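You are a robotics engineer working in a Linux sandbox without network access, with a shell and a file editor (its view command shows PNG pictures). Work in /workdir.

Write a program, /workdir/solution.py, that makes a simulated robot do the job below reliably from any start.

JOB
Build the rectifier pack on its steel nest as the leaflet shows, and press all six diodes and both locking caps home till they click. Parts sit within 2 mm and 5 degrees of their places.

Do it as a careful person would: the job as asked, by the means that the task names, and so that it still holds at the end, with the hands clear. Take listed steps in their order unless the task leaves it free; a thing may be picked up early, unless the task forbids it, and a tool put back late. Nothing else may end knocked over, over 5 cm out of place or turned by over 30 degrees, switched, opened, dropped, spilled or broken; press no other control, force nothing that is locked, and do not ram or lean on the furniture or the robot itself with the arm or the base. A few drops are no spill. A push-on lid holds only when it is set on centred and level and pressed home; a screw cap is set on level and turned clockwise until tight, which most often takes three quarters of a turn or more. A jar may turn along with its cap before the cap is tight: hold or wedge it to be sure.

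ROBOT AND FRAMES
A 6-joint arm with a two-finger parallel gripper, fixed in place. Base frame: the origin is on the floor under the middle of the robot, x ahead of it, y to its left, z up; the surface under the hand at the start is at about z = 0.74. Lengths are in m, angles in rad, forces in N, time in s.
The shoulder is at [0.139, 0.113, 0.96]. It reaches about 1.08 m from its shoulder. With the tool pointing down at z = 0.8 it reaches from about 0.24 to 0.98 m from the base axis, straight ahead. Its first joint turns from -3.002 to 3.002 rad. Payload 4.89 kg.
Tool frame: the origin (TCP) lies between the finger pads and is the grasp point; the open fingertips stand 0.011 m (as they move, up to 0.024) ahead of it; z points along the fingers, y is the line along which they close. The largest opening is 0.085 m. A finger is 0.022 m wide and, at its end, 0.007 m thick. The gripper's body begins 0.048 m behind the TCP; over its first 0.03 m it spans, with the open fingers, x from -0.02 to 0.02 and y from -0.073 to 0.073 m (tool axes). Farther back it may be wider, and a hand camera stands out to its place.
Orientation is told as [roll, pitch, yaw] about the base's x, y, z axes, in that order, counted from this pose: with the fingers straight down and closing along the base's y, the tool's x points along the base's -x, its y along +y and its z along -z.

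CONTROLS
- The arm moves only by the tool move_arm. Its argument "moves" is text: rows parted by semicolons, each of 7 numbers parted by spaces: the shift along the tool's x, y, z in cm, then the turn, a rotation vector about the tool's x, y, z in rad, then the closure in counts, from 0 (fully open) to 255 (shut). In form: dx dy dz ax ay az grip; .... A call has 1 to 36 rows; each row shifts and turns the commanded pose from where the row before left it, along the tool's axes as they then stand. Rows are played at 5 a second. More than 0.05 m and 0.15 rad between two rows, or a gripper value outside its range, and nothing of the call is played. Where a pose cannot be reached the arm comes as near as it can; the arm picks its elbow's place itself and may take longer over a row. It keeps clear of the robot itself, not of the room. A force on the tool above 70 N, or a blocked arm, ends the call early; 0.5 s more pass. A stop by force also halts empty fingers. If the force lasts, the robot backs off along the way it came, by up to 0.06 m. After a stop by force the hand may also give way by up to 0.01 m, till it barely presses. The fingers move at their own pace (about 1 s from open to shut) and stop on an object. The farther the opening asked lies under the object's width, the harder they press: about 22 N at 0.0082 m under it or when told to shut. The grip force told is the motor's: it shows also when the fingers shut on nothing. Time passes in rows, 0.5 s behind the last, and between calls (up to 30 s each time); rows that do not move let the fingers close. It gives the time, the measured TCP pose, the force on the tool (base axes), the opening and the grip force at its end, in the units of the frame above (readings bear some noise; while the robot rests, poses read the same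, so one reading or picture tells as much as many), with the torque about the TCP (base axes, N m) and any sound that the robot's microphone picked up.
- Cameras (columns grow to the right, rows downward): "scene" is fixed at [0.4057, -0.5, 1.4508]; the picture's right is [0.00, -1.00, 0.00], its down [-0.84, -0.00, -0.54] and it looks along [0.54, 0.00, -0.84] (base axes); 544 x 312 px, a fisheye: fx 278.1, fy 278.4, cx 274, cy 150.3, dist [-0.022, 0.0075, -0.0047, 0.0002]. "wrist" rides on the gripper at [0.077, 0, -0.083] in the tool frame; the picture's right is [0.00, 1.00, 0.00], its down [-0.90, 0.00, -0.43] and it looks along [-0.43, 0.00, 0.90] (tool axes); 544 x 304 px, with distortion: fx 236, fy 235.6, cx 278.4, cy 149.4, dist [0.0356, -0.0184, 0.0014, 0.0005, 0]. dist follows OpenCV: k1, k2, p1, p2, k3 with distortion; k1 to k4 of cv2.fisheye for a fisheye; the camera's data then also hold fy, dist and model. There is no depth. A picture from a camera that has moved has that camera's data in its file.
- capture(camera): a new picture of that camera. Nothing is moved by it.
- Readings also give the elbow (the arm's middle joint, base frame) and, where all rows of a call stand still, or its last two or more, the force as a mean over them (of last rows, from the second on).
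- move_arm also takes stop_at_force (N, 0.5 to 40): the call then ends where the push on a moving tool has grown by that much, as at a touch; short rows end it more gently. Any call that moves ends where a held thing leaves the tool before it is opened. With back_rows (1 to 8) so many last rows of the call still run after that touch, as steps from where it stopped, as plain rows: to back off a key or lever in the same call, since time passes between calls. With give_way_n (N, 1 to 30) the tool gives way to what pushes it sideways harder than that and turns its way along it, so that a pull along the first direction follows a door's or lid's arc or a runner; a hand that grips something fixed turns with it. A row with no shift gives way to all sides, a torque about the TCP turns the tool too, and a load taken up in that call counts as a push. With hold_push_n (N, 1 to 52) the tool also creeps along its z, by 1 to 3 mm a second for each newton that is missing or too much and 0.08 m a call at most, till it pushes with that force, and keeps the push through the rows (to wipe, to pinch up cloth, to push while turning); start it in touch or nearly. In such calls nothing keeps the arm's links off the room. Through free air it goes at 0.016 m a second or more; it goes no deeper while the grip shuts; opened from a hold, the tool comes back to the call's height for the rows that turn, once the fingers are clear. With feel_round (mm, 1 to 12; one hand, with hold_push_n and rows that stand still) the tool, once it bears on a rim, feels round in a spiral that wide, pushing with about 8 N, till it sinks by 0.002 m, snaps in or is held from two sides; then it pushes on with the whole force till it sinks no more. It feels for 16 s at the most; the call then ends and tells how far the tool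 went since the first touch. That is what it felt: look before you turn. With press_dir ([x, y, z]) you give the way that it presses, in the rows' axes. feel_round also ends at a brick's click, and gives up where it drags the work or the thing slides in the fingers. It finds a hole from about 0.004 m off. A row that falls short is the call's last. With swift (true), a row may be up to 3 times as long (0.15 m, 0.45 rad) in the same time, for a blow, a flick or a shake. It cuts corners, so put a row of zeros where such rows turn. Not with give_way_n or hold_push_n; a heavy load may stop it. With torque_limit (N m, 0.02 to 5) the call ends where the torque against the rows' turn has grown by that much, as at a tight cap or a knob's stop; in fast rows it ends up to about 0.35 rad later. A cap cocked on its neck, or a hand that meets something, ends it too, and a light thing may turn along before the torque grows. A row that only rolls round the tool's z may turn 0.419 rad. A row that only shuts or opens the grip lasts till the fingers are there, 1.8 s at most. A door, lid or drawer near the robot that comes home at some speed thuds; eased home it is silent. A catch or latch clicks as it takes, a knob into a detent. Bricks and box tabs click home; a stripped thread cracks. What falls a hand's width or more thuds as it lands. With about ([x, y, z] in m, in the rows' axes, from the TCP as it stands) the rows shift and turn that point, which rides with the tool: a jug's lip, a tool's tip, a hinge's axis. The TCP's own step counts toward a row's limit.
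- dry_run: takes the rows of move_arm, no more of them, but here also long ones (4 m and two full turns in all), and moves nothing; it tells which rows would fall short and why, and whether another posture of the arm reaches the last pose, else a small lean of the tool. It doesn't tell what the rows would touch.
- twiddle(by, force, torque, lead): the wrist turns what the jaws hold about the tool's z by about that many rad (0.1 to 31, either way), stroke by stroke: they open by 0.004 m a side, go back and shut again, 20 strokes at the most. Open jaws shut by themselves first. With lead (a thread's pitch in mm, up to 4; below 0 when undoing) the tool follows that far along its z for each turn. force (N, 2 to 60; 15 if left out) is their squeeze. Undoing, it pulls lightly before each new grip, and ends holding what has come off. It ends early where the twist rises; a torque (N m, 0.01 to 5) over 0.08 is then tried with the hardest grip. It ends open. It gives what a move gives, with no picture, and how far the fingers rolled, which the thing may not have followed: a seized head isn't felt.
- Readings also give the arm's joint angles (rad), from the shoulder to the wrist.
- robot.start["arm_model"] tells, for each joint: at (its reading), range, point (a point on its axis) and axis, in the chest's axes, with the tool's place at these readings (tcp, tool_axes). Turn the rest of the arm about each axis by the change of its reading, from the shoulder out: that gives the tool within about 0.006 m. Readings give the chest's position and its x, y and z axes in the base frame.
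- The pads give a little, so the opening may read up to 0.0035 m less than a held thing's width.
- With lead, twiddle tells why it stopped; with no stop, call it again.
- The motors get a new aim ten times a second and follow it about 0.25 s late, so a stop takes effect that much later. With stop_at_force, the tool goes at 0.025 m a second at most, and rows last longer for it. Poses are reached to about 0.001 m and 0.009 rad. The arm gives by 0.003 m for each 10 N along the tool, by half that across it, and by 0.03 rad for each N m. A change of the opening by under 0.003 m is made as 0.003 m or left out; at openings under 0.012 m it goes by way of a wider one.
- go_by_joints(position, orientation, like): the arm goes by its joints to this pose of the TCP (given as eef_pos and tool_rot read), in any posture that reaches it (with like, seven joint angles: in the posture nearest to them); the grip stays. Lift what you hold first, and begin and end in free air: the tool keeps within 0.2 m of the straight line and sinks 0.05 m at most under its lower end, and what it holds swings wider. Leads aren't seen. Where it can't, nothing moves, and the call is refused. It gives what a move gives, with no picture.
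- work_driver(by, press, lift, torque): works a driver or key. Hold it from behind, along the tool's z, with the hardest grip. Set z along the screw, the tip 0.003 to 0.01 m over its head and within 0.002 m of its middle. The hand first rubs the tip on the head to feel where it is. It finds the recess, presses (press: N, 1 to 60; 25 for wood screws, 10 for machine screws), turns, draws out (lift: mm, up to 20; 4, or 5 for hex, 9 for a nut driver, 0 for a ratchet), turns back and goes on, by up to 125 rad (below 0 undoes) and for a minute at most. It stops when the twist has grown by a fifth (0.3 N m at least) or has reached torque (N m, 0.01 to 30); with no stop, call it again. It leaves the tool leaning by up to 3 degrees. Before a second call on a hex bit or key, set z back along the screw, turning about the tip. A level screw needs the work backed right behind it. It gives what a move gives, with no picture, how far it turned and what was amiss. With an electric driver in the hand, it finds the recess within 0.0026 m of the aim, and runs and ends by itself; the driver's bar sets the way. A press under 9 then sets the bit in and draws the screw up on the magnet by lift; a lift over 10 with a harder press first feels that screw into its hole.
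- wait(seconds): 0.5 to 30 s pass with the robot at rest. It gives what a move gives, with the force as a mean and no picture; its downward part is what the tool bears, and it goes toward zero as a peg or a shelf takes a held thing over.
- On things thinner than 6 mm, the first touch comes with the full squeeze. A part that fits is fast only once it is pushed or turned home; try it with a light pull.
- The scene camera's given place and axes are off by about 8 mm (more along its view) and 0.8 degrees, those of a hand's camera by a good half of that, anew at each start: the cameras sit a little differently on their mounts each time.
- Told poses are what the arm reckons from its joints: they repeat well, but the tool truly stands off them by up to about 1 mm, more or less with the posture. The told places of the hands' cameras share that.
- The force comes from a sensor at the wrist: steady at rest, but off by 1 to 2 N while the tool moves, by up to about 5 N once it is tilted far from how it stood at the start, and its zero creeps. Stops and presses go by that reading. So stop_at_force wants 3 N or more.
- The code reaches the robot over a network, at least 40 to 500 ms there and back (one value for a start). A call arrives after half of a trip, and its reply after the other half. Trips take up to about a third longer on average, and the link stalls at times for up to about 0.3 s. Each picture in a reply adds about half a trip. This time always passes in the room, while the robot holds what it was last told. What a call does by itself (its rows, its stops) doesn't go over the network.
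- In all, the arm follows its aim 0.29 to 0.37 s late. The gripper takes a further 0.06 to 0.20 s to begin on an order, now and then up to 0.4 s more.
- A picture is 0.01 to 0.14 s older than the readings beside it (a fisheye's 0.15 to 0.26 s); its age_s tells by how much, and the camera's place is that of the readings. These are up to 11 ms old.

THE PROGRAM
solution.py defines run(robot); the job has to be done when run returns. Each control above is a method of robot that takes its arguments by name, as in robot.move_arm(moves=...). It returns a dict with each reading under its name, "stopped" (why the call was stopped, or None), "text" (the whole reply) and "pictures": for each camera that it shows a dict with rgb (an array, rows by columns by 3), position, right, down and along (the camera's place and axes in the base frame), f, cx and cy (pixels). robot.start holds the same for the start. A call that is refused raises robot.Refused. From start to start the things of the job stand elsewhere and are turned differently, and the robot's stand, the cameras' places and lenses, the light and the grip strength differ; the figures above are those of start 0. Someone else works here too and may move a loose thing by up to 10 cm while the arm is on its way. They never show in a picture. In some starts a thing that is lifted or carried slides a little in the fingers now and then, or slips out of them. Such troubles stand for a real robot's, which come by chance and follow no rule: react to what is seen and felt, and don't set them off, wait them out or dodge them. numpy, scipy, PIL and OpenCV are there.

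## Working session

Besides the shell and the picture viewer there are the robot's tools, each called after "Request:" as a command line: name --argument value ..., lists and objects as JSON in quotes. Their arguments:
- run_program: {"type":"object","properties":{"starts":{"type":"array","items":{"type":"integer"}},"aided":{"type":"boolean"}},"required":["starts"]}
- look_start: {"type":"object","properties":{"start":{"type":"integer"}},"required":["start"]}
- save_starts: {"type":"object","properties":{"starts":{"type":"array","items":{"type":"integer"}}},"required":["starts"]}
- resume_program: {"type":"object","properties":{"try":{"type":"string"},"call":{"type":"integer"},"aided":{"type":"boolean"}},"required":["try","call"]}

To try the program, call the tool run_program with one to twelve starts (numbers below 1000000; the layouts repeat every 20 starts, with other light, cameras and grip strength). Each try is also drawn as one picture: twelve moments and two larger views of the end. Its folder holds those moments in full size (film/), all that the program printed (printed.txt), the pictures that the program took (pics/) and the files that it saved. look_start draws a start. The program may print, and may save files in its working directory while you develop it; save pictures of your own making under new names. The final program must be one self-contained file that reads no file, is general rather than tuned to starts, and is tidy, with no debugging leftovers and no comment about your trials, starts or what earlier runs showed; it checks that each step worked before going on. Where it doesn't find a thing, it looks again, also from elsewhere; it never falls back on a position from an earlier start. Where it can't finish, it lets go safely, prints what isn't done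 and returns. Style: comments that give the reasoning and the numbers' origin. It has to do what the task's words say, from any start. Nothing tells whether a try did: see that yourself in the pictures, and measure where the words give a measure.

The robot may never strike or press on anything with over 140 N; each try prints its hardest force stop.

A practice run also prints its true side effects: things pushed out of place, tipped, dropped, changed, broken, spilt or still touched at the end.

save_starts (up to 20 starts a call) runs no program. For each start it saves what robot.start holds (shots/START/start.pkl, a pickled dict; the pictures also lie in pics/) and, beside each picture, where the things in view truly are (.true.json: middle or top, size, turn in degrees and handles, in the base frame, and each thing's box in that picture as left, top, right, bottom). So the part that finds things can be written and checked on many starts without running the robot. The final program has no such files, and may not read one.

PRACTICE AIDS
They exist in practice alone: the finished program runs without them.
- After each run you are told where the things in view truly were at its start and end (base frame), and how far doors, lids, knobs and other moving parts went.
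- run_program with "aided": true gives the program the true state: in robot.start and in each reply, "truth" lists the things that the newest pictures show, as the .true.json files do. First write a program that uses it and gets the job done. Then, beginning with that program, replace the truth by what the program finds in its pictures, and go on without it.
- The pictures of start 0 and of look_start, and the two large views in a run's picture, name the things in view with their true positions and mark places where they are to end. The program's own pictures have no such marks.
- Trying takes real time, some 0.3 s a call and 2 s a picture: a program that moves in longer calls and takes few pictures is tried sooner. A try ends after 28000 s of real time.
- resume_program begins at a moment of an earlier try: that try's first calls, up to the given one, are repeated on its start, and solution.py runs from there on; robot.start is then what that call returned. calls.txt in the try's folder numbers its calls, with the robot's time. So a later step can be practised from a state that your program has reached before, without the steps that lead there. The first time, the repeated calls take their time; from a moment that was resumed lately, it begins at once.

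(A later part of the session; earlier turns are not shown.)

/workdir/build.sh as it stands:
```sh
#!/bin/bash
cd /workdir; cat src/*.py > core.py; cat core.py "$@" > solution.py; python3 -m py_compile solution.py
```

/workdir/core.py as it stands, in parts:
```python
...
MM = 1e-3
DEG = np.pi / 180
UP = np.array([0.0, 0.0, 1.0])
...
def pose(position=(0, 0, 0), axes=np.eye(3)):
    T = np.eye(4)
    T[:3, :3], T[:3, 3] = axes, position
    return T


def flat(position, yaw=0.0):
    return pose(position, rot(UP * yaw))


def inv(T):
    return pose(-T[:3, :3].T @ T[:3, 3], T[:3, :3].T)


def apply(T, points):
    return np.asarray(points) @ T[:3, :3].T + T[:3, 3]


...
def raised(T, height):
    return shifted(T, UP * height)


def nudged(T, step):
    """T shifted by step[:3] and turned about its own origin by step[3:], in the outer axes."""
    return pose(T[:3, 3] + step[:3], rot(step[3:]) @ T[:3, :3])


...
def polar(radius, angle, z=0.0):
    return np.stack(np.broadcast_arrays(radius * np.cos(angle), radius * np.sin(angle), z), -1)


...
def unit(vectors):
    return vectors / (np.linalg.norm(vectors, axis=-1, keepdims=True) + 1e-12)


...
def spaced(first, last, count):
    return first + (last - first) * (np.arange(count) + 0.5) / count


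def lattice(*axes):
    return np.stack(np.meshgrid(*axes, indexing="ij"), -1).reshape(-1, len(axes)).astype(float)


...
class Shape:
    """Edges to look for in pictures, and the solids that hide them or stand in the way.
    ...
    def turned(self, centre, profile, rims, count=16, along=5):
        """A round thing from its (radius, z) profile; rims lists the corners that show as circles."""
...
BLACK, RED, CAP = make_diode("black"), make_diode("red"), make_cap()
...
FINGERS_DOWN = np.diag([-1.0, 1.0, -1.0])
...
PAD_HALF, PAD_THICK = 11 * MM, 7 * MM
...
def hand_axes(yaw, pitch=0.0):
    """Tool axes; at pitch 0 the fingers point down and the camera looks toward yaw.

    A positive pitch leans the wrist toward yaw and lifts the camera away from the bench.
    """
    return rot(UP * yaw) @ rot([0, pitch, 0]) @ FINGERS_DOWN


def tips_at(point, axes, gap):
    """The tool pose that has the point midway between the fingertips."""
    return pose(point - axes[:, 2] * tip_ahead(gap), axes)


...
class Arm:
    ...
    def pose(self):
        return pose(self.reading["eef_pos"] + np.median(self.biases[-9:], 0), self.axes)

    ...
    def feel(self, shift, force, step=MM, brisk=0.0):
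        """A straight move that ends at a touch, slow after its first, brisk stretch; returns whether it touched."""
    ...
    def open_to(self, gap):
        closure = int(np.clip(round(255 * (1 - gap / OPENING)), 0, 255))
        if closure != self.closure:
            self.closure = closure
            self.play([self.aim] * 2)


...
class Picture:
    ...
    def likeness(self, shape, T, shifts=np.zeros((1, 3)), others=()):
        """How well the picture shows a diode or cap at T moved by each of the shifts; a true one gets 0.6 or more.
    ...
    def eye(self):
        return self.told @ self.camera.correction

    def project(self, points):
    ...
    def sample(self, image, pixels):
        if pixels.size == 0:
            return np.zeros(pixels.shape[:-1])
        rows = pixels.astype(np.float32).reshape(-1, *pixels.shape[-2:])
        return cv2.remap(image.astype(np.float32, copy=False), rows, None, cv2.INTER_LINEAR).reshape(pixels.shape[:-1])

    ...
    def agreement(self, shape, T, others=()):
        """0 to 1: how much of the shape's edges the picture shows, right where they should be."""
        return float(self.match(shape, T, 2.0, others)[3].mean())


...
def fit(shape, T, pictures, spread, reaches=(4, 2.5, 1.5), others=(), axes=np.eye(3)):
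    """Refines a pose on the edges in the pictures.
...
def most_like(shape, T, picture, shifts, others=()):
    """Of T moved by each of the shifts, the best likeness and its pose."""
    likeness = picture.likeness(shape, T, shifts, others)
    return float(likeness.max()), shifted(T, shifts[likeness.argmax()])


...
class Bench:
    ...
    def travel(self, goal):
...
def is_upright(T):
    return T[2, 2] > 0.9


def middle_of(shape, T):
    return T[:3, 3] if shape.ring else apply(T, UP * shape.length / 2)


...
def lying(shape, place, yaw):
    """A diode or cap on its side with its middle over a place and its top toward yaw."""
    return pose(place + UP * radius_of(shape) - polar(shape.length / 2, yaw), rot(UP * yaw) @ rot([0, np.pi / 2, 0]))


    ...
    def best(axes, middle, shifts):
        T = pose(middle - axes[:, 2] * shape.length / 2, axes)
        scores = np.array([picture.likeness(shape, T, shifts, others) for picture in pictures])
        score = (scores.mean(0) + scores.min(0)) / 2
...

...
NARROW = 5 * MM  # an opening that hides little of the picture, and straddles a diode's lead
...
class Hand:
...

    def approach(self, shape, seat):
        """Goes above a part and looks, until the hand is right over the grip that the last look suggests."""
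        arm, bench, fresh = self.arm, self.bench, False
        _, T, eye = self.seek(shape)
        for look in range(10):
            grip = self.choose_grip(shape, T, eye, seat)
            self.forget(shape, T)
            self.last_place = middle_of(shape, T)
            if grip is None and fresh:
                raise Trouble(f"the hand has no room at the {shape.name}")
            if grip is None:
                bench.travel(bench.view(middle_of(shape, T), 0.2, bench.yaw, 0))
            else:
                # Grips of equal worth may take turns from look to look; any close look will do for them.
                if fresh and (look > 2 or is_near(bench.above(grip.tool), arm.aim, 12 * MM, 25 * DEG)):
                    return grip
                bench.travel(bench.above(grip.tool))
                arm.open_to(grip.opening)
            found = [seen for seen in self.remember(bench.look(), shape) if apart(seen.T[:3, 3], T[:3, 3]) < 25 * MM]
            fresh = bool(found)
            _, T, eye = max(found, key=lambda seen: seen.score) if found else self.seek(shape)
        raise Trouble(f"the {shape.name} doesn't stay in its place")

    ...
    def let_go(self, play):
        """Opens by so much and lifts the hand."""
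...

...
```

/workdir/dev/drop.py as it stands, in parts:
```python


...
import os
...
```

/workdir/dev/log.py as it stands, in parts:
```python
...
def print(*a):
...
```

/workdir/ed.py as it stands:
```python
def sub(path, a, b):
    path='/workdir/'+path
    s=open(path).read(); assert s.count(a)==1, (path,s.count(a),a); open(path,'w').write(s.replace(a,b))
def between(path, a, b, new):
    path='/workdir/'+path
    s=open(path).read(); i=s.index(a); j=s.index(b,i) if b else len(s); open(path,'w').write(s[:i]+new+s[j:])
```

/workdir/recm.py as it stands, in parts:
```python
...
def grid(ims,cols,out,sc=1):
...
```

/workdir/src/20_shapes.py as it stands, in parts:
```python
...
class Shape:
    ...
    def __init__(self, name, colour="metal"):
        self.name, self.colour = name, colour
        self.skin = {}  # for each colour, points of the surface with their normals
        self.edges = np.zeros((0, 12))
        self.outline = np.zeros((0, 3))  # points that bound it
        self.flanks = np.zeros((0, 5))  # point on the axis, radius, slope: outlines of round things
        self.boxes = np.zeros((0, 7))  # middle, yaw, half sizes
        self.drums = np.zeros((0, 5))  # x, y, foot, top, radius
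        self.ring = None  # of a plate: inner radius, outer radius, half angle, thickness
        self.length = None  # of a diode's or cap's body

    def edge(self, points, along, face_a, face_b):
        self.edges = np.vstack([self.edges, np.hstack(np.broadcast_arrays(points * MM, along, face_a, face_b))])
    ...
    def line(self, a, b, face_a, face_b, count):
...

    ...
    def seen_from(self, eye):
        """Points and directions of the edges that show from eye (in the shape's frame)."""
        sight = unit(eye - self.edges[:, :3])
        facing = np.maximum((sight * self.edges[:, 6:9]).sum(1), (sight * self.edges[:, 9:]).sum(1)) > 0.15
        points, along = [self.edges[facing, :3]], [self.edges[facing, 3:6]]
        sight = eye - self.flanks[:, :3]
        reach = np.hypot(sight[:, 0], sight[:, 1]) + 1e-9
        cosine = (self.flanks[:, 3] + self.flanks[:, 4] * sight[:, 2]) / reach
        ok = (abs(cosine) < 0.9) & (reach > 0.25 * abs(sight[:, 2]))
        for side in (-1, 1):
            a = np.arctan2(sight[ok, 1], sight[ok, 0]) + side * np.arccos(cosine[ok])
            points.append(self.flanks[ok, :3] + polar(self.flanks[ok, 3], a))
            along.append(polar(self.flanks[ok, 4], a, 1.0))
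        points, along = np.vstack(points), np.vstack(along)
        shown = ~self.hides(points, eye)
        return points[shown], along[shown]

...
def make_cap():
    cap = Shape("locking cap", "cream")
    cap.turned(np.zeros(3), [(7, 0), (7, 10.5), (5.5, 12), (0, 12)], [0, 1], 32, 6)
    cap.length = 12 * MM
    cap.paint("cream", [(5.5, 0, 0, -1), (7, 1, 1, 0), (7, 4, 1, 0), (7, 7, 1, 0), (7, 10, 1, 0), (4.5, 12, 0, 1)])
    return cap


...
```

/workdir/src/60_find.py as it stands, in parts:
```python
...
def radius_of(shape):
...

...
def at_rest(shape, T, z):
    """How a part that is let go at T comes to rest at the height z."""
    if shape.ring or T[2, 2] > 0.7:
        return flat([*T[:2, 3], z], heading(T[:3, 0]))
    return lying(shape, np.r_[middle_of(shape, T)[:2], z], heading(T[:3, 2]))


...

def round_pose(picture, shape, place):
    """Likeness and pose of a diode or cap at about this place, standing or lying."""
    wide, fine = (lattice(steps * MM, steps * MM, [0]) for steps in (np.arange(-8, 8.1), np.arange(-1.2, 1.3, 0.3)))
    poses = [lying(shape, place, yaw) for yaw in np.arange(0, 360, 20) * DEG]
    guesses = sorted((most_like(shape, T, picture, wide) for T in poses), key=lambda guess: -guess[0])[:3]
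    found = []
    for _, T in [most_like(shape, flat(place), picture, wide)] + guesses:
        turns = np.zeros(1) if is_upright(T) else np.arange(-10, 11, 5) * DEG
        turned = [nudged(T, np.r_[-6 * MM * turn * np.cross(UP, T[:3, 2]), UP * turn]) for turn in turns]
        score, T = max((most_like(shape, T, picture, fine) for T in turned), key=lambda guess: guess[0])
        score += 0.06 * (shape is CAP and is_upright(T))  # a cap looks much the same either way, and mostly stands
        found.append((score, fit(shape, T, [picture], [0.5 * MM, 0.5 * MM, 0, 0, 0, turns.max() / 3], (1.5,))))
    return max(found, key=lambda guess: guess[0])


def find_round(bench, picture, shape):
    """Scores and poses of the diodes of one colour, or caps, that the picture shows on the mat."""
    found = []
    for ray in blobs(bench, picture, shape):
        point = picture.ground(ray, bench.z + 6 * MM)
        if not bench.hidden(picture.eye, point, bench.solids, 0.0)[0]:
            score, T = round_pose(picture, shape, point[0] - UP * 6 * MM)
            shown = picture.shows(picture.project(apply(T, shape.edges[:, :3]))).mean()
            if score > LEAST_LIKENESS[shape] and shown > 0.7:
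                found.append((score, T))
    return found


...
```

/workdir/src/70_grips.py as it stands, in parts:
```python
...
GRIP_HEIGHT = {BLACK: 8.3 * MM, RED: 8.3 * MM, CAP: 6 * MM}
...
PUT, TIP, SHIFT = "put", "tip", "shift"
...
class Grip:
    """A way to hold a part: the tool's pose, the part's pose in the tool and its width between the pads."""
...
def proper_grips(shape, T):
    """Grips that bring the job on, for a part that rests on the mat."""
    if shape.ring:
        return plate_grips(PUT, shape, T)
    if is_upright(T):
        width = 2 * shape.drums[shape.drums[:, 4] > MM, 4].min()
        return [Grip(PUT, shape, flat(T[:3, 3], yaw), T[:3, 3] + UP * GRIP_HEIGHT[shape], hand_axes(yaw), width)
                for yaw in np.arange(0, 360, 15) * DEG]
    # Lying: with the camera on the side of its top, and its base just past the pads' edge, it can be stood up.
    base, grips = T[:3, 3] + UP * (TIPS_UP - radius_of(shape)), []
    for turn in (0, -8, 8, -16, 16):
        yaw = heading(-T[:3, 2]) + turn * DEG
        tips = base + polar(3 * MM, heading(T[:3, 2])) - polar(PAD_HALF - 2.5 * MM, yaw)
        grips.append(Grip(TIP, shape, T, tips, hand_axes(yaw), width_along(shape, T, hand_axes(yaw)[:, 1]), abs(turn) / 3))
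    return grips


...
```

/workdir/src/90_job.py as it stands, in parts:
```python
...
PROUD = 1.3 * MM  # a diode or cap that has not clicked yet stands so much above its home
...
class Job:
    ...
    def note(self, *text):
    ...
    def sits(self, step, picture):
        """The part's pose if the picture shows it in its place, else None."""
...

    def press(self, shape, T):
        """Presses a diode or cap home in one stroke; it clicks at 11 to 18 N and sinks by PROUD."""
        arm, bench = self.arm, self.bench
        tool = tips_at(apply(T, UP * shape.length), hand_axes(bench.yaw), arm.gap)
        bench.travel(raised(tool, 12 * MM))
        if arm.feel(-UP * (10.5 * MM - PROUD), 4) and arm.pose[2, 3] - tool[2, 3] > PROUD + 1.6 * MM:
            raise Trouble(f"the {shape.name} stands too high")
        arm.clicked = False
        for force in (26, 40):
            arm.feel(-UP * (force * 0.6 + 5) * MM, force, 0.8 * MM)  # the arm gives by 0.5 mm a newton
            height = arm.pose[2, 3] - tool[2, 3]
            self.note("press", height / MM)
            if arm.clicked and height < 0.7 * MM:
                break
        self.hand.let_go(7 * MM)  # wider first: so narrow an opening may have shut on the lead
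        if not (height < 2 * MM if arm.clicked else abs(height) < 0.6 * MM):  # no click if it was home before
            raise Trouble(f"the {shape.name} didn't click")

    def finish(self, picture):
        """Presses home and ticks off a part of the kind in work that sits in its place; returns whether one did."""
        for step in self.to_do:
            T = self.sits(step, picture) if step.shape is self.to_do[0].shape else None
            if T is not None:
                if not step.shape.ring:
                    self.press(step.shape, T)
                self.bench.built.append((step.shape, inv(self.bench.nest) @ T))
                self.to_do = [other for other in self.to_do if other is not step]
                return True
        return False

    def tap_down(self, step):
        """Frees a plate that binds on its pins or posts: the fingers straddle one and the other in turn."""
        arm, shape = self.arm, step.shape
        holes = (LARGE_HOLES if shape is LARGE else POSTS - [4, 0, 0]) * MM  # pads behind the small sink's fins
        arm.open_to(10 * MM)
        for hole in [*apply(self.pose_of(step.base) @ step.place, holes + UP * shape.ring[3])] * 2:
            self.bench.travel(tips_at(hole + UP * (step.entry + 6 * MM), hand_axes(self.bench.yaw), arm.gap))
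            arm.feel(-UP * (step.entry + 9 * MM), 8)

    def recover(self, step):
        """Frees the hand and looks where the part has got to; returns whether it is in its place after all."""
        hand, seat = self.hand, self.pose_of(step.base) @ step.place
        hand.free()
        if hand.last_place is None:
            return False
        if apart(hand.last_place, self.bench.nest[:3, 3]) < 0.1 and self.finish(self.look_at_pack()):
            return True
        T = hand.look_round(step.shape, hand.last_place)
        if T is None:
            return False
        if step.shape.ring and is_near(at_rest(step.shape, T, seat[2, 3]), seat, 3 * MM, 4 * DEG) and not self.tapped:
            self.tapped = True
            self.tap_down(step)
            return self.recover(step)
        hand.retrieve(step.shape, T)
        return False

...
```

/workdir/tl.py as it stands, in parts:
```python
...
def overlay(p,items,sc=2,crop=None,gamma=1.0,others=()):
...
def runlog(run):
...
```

View /workdir/v/a.png

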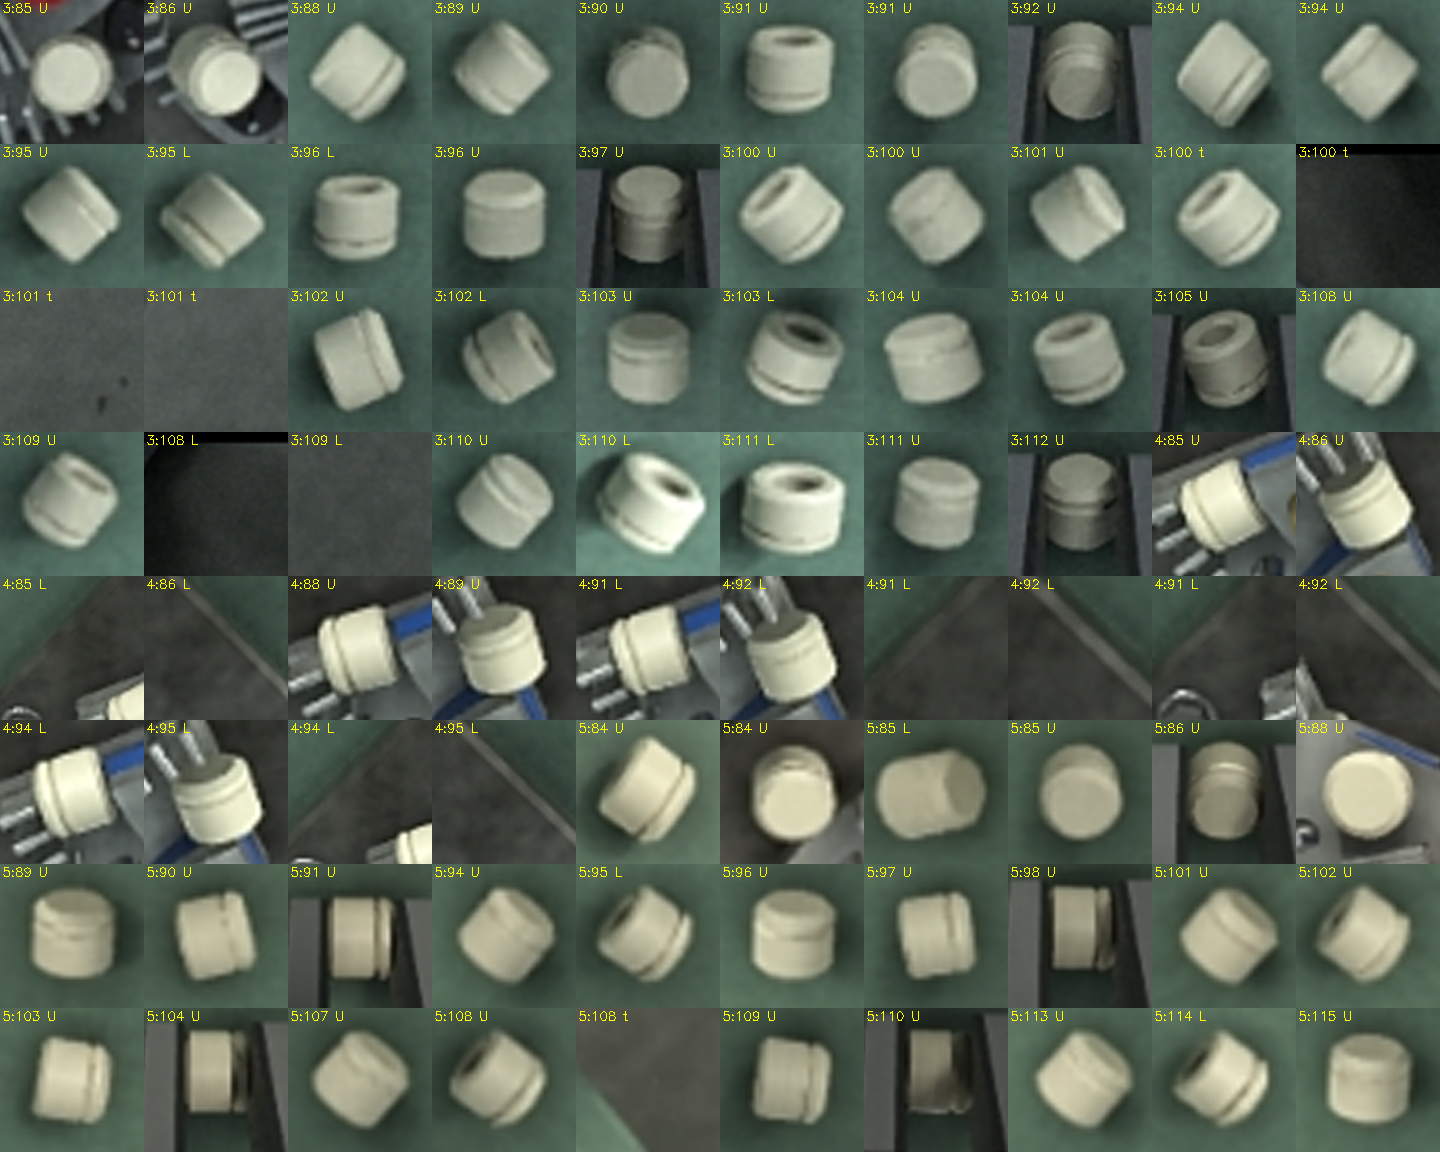

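```bash
cd /workdir; cat > t10.py <<'EOF'
from tl import *
import core
def mk(c0,c1,h1,R=7.0,H=12.0):
    cap = Shape("locking cap", "cream")
    cap.turned(np.zeros(3), [(0,0),(R-c0,0),(R,c0), (R, H-h1), (R-c1, H), (0, H)], [1,2,3,4], 40, 10)
    cap.length=12*MM; cap.skin=CAP.skin; cap.rounded=True
    return cap
def seen_from(self, eye):
    if not getattr(self,'rounded',False): return _seen(self,eye)
    keep=self.edges; sight = unit(eye - keep[:, :3])
    m=(sight*keep[:,6:9]).sum(1)*(sight*keep[:,9:]).sum(1)<0
    e=keep[m].copy(); e[:,6:9]=sight[m]; self.edges=e
    try: return _seen(self,eye)
    finally: self.edges=keep
_seen=Shape.seen_from; Shape.seen_from=seen_from
def marks(p,T):
    grey=p.sharp.mean(2); eye=apply(inv(T),p.eye[:3,3]); a=spaced(-np.pi,np.pi,40)
    def ring(r,z): return p.sample(grey,p.project(apply(T,polar(r*MM,a,z*MM))))
    w=np.maximum(polar(1,a)@unit(eye)-0.35,0)
    prof=np.array([(ring(7,z)@w)/(w.sum()+1e-6) for z in np.arange(1,11.1,0.5)])
    hole=np.array([ring(r,0 if eye[2]<0 else 12).mean() for r in np.arange(0.5,6.6,0.5)])
    return prof/ (prof.mean()+1e-6), hole/hole[-4:-1].mean(), unit(eye)[2]
def pose_all(p,cap,place):
    wide=lattice(*[np.arange(-8,8.1)*MM]*2,[0]); out=[]
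    for T in [flat(place)]+[lying(cap,place,y) for y in np.arange(0,360,20)*DEG]:
        s,T=most_like(cap,T,p,wide)
        T=fit(cap,T,[p],[1.5*MM,1.5*MM,0,0,0,0 if is_upright(T) else 10*DEG],(3,2,1.5))
        out.append((p.agreement(cap,T),p.likeness(cap,T)[0],T))
    return out
if __name__=='__main__':
    cap=mk(0.7,1.3,1.3); ims=[]
    for run,ks in (('017_start3',(88,90,91,96,102,103,110,111)),('017_start5',(85,89,90,97,103,108))):
        L,b,P=runlog(run)
        for k,n,T in L['marks']:
            if n=='locking cap' and k in ks:
                p=P(k); c=middle_of(CAP,T); u,v=p.project(c); d=apply(inv(p.eye),c)[2]
                if d>0.23 or not(20<u<524 and 20<v<284) or c[2]>b.z+0.01: continue
                out=pose_all(p,cap,np.r_[c[:2],b.z]); best=max(out,key=lambda o:o[0]); T=best[2]
                pr,ho,ez=marks(p,T)
                print(run[-1],k,'up %.2f best %.2f'%(out[0][0],best[0]),'like %.2f %.2f'%(out[0][1],best[1]),'ez %.2f'%ez, ' '.join('%d'%(x*100) for x in pr),'|',' '.join('%d'%(x*100) for x in ho))
                ims.append(cv2.resize(overlay(p,[(cap,T)],6,(u-19,v-19,u+19,v+19)),(228,228)))
    recm.grid(ims,6,'v/a.png')
EOF
python3 t10.py
```

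```text
3 88 up 0.48 best 0.86 like 1.00 1.10 ez -0.13 104 103 103 104 104 104 104 104 104 104 104 104 103 99 93 91 93 97 97 91 79 | 110 110 109 109 108 107 105 104 103 102 100 97 93
3 90 up 0.75 best 0.75 like 0.98 0.98 ez 0.92 76 79 81 84 86 88 88 90 91 92 94 96 98 102 106 110 113 118 126 133 141 | 106 106 105 105 105 106 106 106 106 104 100 94 83
3 91 up 0.45 best 0.84 like 0.93 1.07 ez -0.34 109 106 104 104 104 104 103 103 103 103 103 102 101 98 93 92 95 99 97 90 77 | 85 86 86 88 90 93 96 99 101 102 101 96 90
3 91 up 0.75 best 0.75 like 1.06 1.06 ez 0.91 71 76 81 85 89 92 94 95 96 98 100 102 105 107 110 112 113 114 115 116 118 | 105 105 105 105 105 105 105 105 105 104 101 94 84
3 96 up 0.43 best 0.81 like 0.94 1.07 ez -0.30 109 106 104 104 103 103 103 103 103 103 103 103 101 97 92 91 95 99 98 90 78 | 94 94 94 94 95 95 96 99 101 102 100 97 91
3 96 up 0.71 best 0.87 like 1.08 1.09 ez 0.46 77 93 99 101 101 100 100 99 99 99 99 99 99 99 100 100 100 100 103 109 114 | 111 111 111 111 110 110 110 108 107 104 100 95 89
3 102 up 0.41 best 0.83 like 1.01 1.10 ez 0.12 88 98 100 100 100 99 99 99 100 100 100 100 100 100 98 94 94 98 103 109 112 | 108 108 107 106 106 105 104 104 104 103 100 95 90
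3 102 up 0.51 best 0.91 like 0.89 1.04 ez -0.21 110 105 102 101 102 102 102 102 102 102 103 103 101 96 91 89 94 100 101 96 86 | 93 96 98 100 101 101 101 101 101 101 100 98 94
3 103 up 0.79 best 0.91 like 1.01 1.02 ez -0.44 91 96 98 95 94 95 98 101 103 104 105 105 104 104 105 105 105 104 101 94 83 | 92 93 93 93 93 94 95 97 99 100 100 98 94
3 103 up 0.42 best 0.88 like 0.81 1.02 ez -0.44 91 99 104 106 107 107 107 107 107 107 107 106 102 95 87 86 91 98 100 94 81 | 49 51 54 59 65 74 83 91 96 100 100 99 96
3 110 up 0.38 best 0.90 like 0.99 1.08 ez 0.37 84 93 96 97 97 96 96 95 95 95 95 96 99 105 110 110 106 103 103 107 111 | 115 116 116 116 115 115 113 112 109 105 100 93 86
3 110 up 0.46 best 0.85 like 0.79 0.97 ez 0.44 85 91 94 93 91 92 94 97 99 100 100 100 100 100 100 100 102 105 110 115 119 | 91 92 93 93 94 96 97 100 101 101 100 97 93
3 111 up 0.45 best 0.83 like 0.82 1.05 ez -0.47 113 109 105 104 103 103 103 103 103 103 103 102 101 98 95 94 96 97 95 86 76 | 74 75 77 80 83 87 92 97 100 102 101 96 89
3 111 up 0.69 best 0.90 like 1.08 1.09 ez 0.46 80 92 97 99 99 99 99 98 97 97 97 98 100 101 103 103 102 102 104 109 114 | 112 112 112 112 112 111 111 110 108 105 100 94 88
5 85 up 0.46 best 0.90 like 0.96 1.08 ez -0.56 103 103 102 102 102 102 102 102 103 103 103 103 103 104 104 104 103 101 93 81 66 | 98 98 97 97 97 98 98 100 101 102 100 96 90
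5 85 up 0.85 best 0.85 like 1.05 1.05 ez 0.91 74 80 85 89 92 95 97 98 99 99 100 101 102 103 104 106 108 110 113 116 120 | 106 106 106 106 106 106 106 106 106 104 101 93 83
5 89 up 0.72 best 0.87 like 1.07 1.08 ez 0.47 81 91 98 100 101 101 102 102 102 102 102 103 102 101 100 99 100 100 101 101 100 | 102 102 102 102 102 103 102 102 102 102 100 97 92
5 90 up 0.42 best 0.85 like 1.02 1.08 ez -0.03 104 104 103 100 97 95 96 99 100 101 101 101 101 101 101 101 100 100 100 96 87 | 108 108 109 109 108 107 106 105 104 102 100 96 92
5 97 up 0.44 best 0.89 like 1.01 1.07 ez 0.06 93 99 101 101 101 102 102 102 102 102 102 102 101 98 94 92 94 99 102 101 95 | 108 108 107 107 106 106 106 105 104 103 100 96 91
5 103 up 0.43 best 0.80 like 1.01 1.08 ez -0.06 97 102 103 103 103 103 103 103 103 104 104 103 102 98 94 92 95 100 99 94 85 | 106 105 105 104 104 103 103 102 101 101 100 98 95
5 108 up 0.46 best 0.85 like 0.85 0.96 ez -0.25 93 99 103 104 104 104 104 104 104 104 104 104 101 97 92 89 91 96 100 99 90 | 65 66 68 72 76 80 85 90 93 97 100 101 101
```

View /workdir/v/a.png

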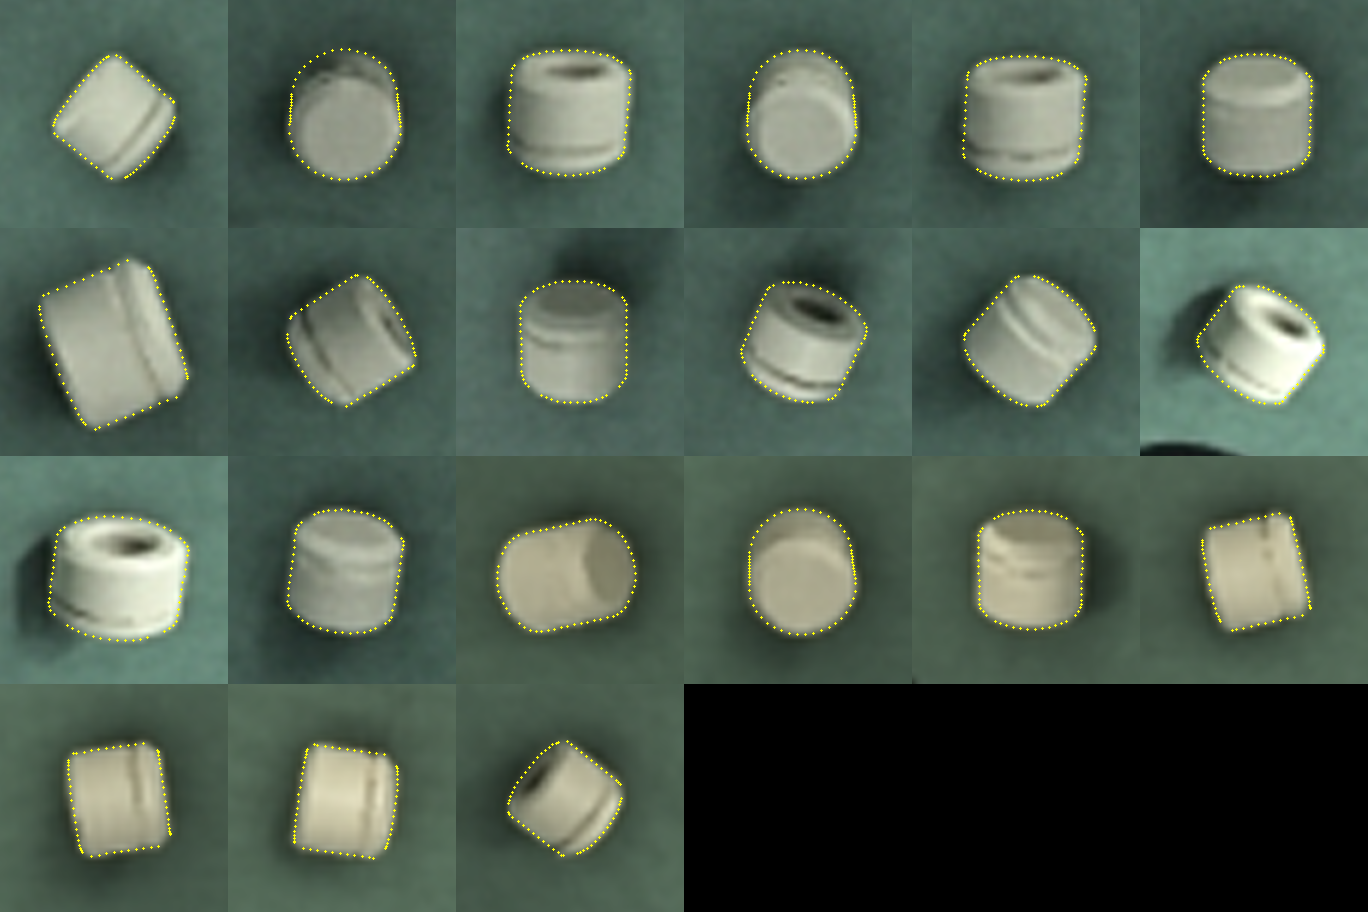

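```bash
cd /workdir; python3 - <<'EOF'
from ed import *
sub('src/20_shapes.py','''        self.length = None  # of a diode's or cap's body
''','''        self.length = None  # of a diode's or cap's body
        self.plain = False  # of one colour and with soft corners, so that only its outline shows well
''')
sub('src/20_shapes.py','''        facing = np.maximum((sight * self.edges[:, 6:9]).sum(1), (sight * self.edges[:, 9:]).sum(1)) > 0.15
''','''        a, b = (sight * self.edges[:, 6:9]).sum(1), (sight * self.edges[:, 9:]).sum(1)
        facing = a * b < 0 if self.plain else np.maximum(a, b) > 0.15
''')
sub('src/20_shapes.py','''    cap.turned(np.zeros(3), [(7, 0), (7, 10.5), (5.5, 12), (0, 12)], [0, 1], 32, 6)
    cap.length = 12 * MM
''','''    cap.turned(np.zeros(3), [(0, 0), (6.3, 0), (7, 0.7), (7, 10.7), (5.7, 12), (0, 12)], [1, 2, 3, 4], 40, 10)
    cap.length, cap.plain = 12 * MM, True
''')
between('src/60_find.py','def round_pose(','def find_round(','''def cap_marks(picture, T):
    """Above 0 where the picture has a cap's marks the right way round: a groove 8.4 mm up, a hole underneath."""
    grey, sight, angles = picture.sharp.mean(2), unit(apply(inv(T), picture.eye[:3, 3])), spaced(-np.pi, np.pi, 40)

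    def ring(radius, z):
        return picture.sample(grey, picture.project(apply(T, polar(radius, angles, z) * MM))) + 1

    facing = np.maximum(polar(1, angles) @ sight - 0.35, 0)
    groove = (1 - ring(7, 8.4) / np.minimum(ring(7, 7), ring(7, 9.7))) @ facing / (facing.sum() + 1)
    end = 12 * (sight[2] > 0)
    hole = 1 - min(ring(radius, end).min() for radius in (0.5, 1.5, 2.5)) / np.median(ring(5, end))
    return 2 * np.clip(groove, 0, 0.1) - np.clip(3 * sight[2], -1, 1) * (np.clip(hole, 0, 0.35) - 0.17) / 2


def cap_pose(pictures, guesses, spread, others=()):
    """Likeness and pose of a cap near one of the guesses: its outline gives the axis, its marks the top end."""
    def score(T):
        return sum(picture.agreement(CAP, T, others) + cap_marks(picture, T) for picture in pictures)

    ends = (np.eye(4), pose(UP * CAP.length, FINGERS_DOWN))
    T = max((fit(CAP, T @ end, pictures, spread, (3, 2, 1.5), others) for T in guesses for end in ends), key=score)
    return np.mean([picture.likeness(CAP, T, others=others) for picture in pictures]), T


def round_pose(picture, shape, place):
    """Likeness and pose of a diode or cap at about this place on the mat."""
    wide, fine = (lattice(steps * MM, steps * MM, [0]) for steps in (np.arange(-8, 8.1), np.arange(-1.2, 1.3, 0.3)))
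    poses = [lying(shape, place, yaw) for yaw in np.arange(0, 180 if shape is CAP else 360, 20) * DEG]
    guesses = sorted((most_like(shape, T, picture, wide) for T in poses), key=lambda guess: -guess[0])
    guesses = [T for _, T in [most_like(shape, flat(place), picture, wide)] + guesses]
    if shape is CAP:
        return cap_pose([picture], guesses, [1.5 * MM, 1.5 * MM, 0, 0, 0, 10 * DEG])
    found = []
    for T in guesses[:4]:
        turns = np.zeros(1) if is_upright(T) else np.arange(-10, 11, 5) * DEG
        turned = [nudged(T, np.r_[-6 * MM * turn * np.cross(UP, T[:3, 2]), UP * turn]) for turn in turns]
        score, T = max((most_like(shape, T, picture, fine) for T in turned), key=lambda guess: guess[0])
        found.append((score, fit(shape, T, [picture], [0.5 * MM, 0.5 * MM, 0, 0, 0, turns.max() / 3], (1.5,))))
    return max(found, key=lambda guess: guess[0])


''')
sub('src/60_find.py','''    found = []
    for score, T in sorted(guesses, key=lambda guess: -guess[0])[:3]:
''','''    if shape is CAP:
        return cap_pose(pictures, [T for _, T in guesses], [2 * MM] * 3 + [12 * DEG] * 3, others)
    found = []
    for score, T in sorted(guesses, key=lambda guess: -guess[0])[:3]:
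''')
sub('src/70_grips.py','''    # Lying: with''','''    if T[2, 2] < -0.9:  # a cap on its top is tipped onto its side first
        tips = T[:3, 3] + UP * (GRIP_HEIGHT[shape] - shape.length)
        return [Grip(TIP, shape, T, tips - polar(PAD_HALF - 4 * MM, yaw), hand_axes(yaw), 2 * radius_of(shape))
                for yaw in np.arange(0, 360, 15) * DEG]
    # Lying: with''')
sub('src/60_find.py','''    return lying(shape, np.r_[middle''','''    if shape is CAP and T[2, 2] < -0.7:
        return pose([*T[:2, 3], z + shape.length], FINGERS_DOWN)
    return lying(shape, np.r_[middle''')
# press returns whether it worked
between('src/90_job.py','    def press(','    def tap_down(','''    def press(self, shape, T):
        """Presses a diode or cap home in one stroke, and returns whether it is home; it clicks at 11 to 18 N."""
        arm, bench = self.arm, self.bench
        tool = tips_at(apply(T, UP * shape.length), hand_axes(bench.yaw), NARROW)
        arm.open_to(NARROW)
        bench.travel(raised(tool, 12 * MM))
        touched = arm.feel(-UP * (10.5 * MM - PROUD), 4)
        height, arm.clicked = arm.pose[2, 3] - tool[2, 3], False
        cocked = touched and height > PROUD + 1.6 * MM
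        for force in () if cocked else (26, 40):
            arm.feel(-UP * (force * 0.6 + 5) * MM, force, 0.8 * MM)  # the arm gives by 0.5 mm a newton
            height = arm.pose[2, 3] - tool[2, 3]
            self.note("press", height / MM)
            if arm.clicked and height < 0.7 * MM:
                break
        self.hand.let_go(7 * MM)  # wider first: so narrow an opening may have shut on the lead
        return height < 2 * MM if arm.clicked else abs(height) < 0.6 * MM  # no click if it was home before

    def finish(self, picture):
        """Presses home and ticks off a part of the kind in work that sits in its place; returns whether one did."""
        for step in self.to_do:
            T = self.sits(step, picture) if step.shape is self.to_do[0].shape else None
            if T is not None and (step.shape.ring or self.press(step.shape, T)):
                self.bench.built.append((step.shape, inv(self.bench.nest) @ T))
                self.to_do = [other for other in self.to_do if other is not step]
                return True
        return False

''')
EOF
./build.sh dev/log.py; cat > t10.py <<'EOF'
from tl import *
ims=[]
for run in sys.argv[1].split(','):
    L,b,P=runlog(run); k0=int(sys.argv[2]); seen=set()
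    for k,n,T in L['marks']:
        if n=='locking cap' and k>=k0 and ('approach' in L['pics'][k][0] or 'look_round' in L['pics'][k][0]):
            p=P(k); c=middle_of(CAP,T); u,v=p.project(c); d=apply(inv(p.eye),c)[2]
            if d>0.23 or not(20<u<524 and 20<v<284) or c[2]>b.z+0.01 or (k,int(u/20),int(v/20)) in seen: continue
            seen.add((k,int(u/20),int(v/20)))
            s,T=round_pose(p,CAP,np.r_[c[:2],b.z])
            if s<0.6: continue
            r=236*0.013/d
            M=np.array([[72/r,0,72-u*72/r],[0,72/r,72-v*72/r]])
            im=cv2.warpAffine(p.data['rgb'],M,(144,144),flags=cv2.INTER_CUBIC)
            a,t=[tuple(int(x) for x in M@np.r_[p.project(apply(T,UP*z*MM)),1]) for z in (6,20)]
            cv2.line(im,a,t,(255,0,0),1)
            F=T@pose(UP*CAP.length,FINGERS_DOWN)
            cv2.putText(im,f"{run[-1]}:{k} {'U' if T[2,2]>.9 else 'L' if abs(T[2,2])<.2 else 'INV'} {s:.2f}",(2,12),0,0.42,(255,255,0),1)
            cv2.putText(im,f"{p.agreement(CAP,T):.2f} {cap_marks(p,T)-cap_marks(p,F):.2f}",(2,140),0,0.42,(255,255,0),1); ims.append(im)
print(len(ims)); recm.grid(ims[:80],10,'v/a.png')
EOF
time python3 t10.py 017_start3,017_start5,017_start6 80
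```

```text
73
real	0m21.846s
user	0m21.778s
sys	0m0.202s
```

View /workdir/v/a.png

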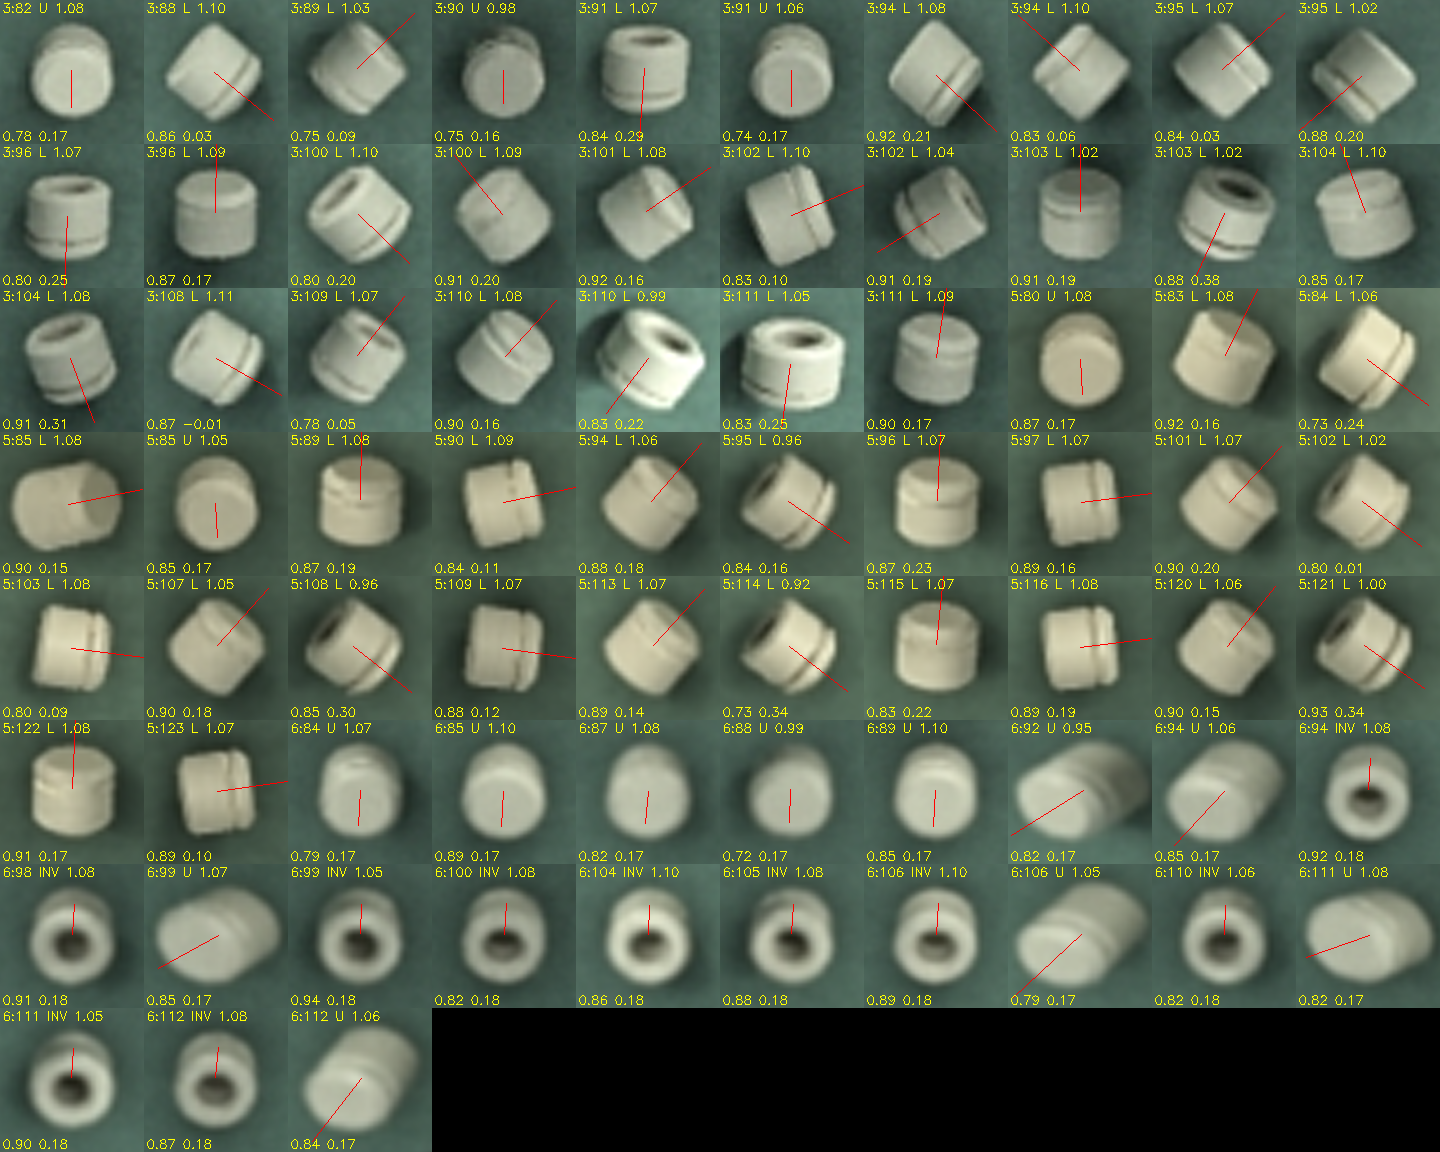

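```bash
cd /workdir; cat > dev/cfg.py <<'EOF'

DROPS = {"locking cap": 4, "black diode": 2, "red diode": 2}
SEED, RANGE = 0, (0, 90)
EOF
./build.sh dev/log.py dev/cfg.py dev/drop.py
```

```text
(no output)
```

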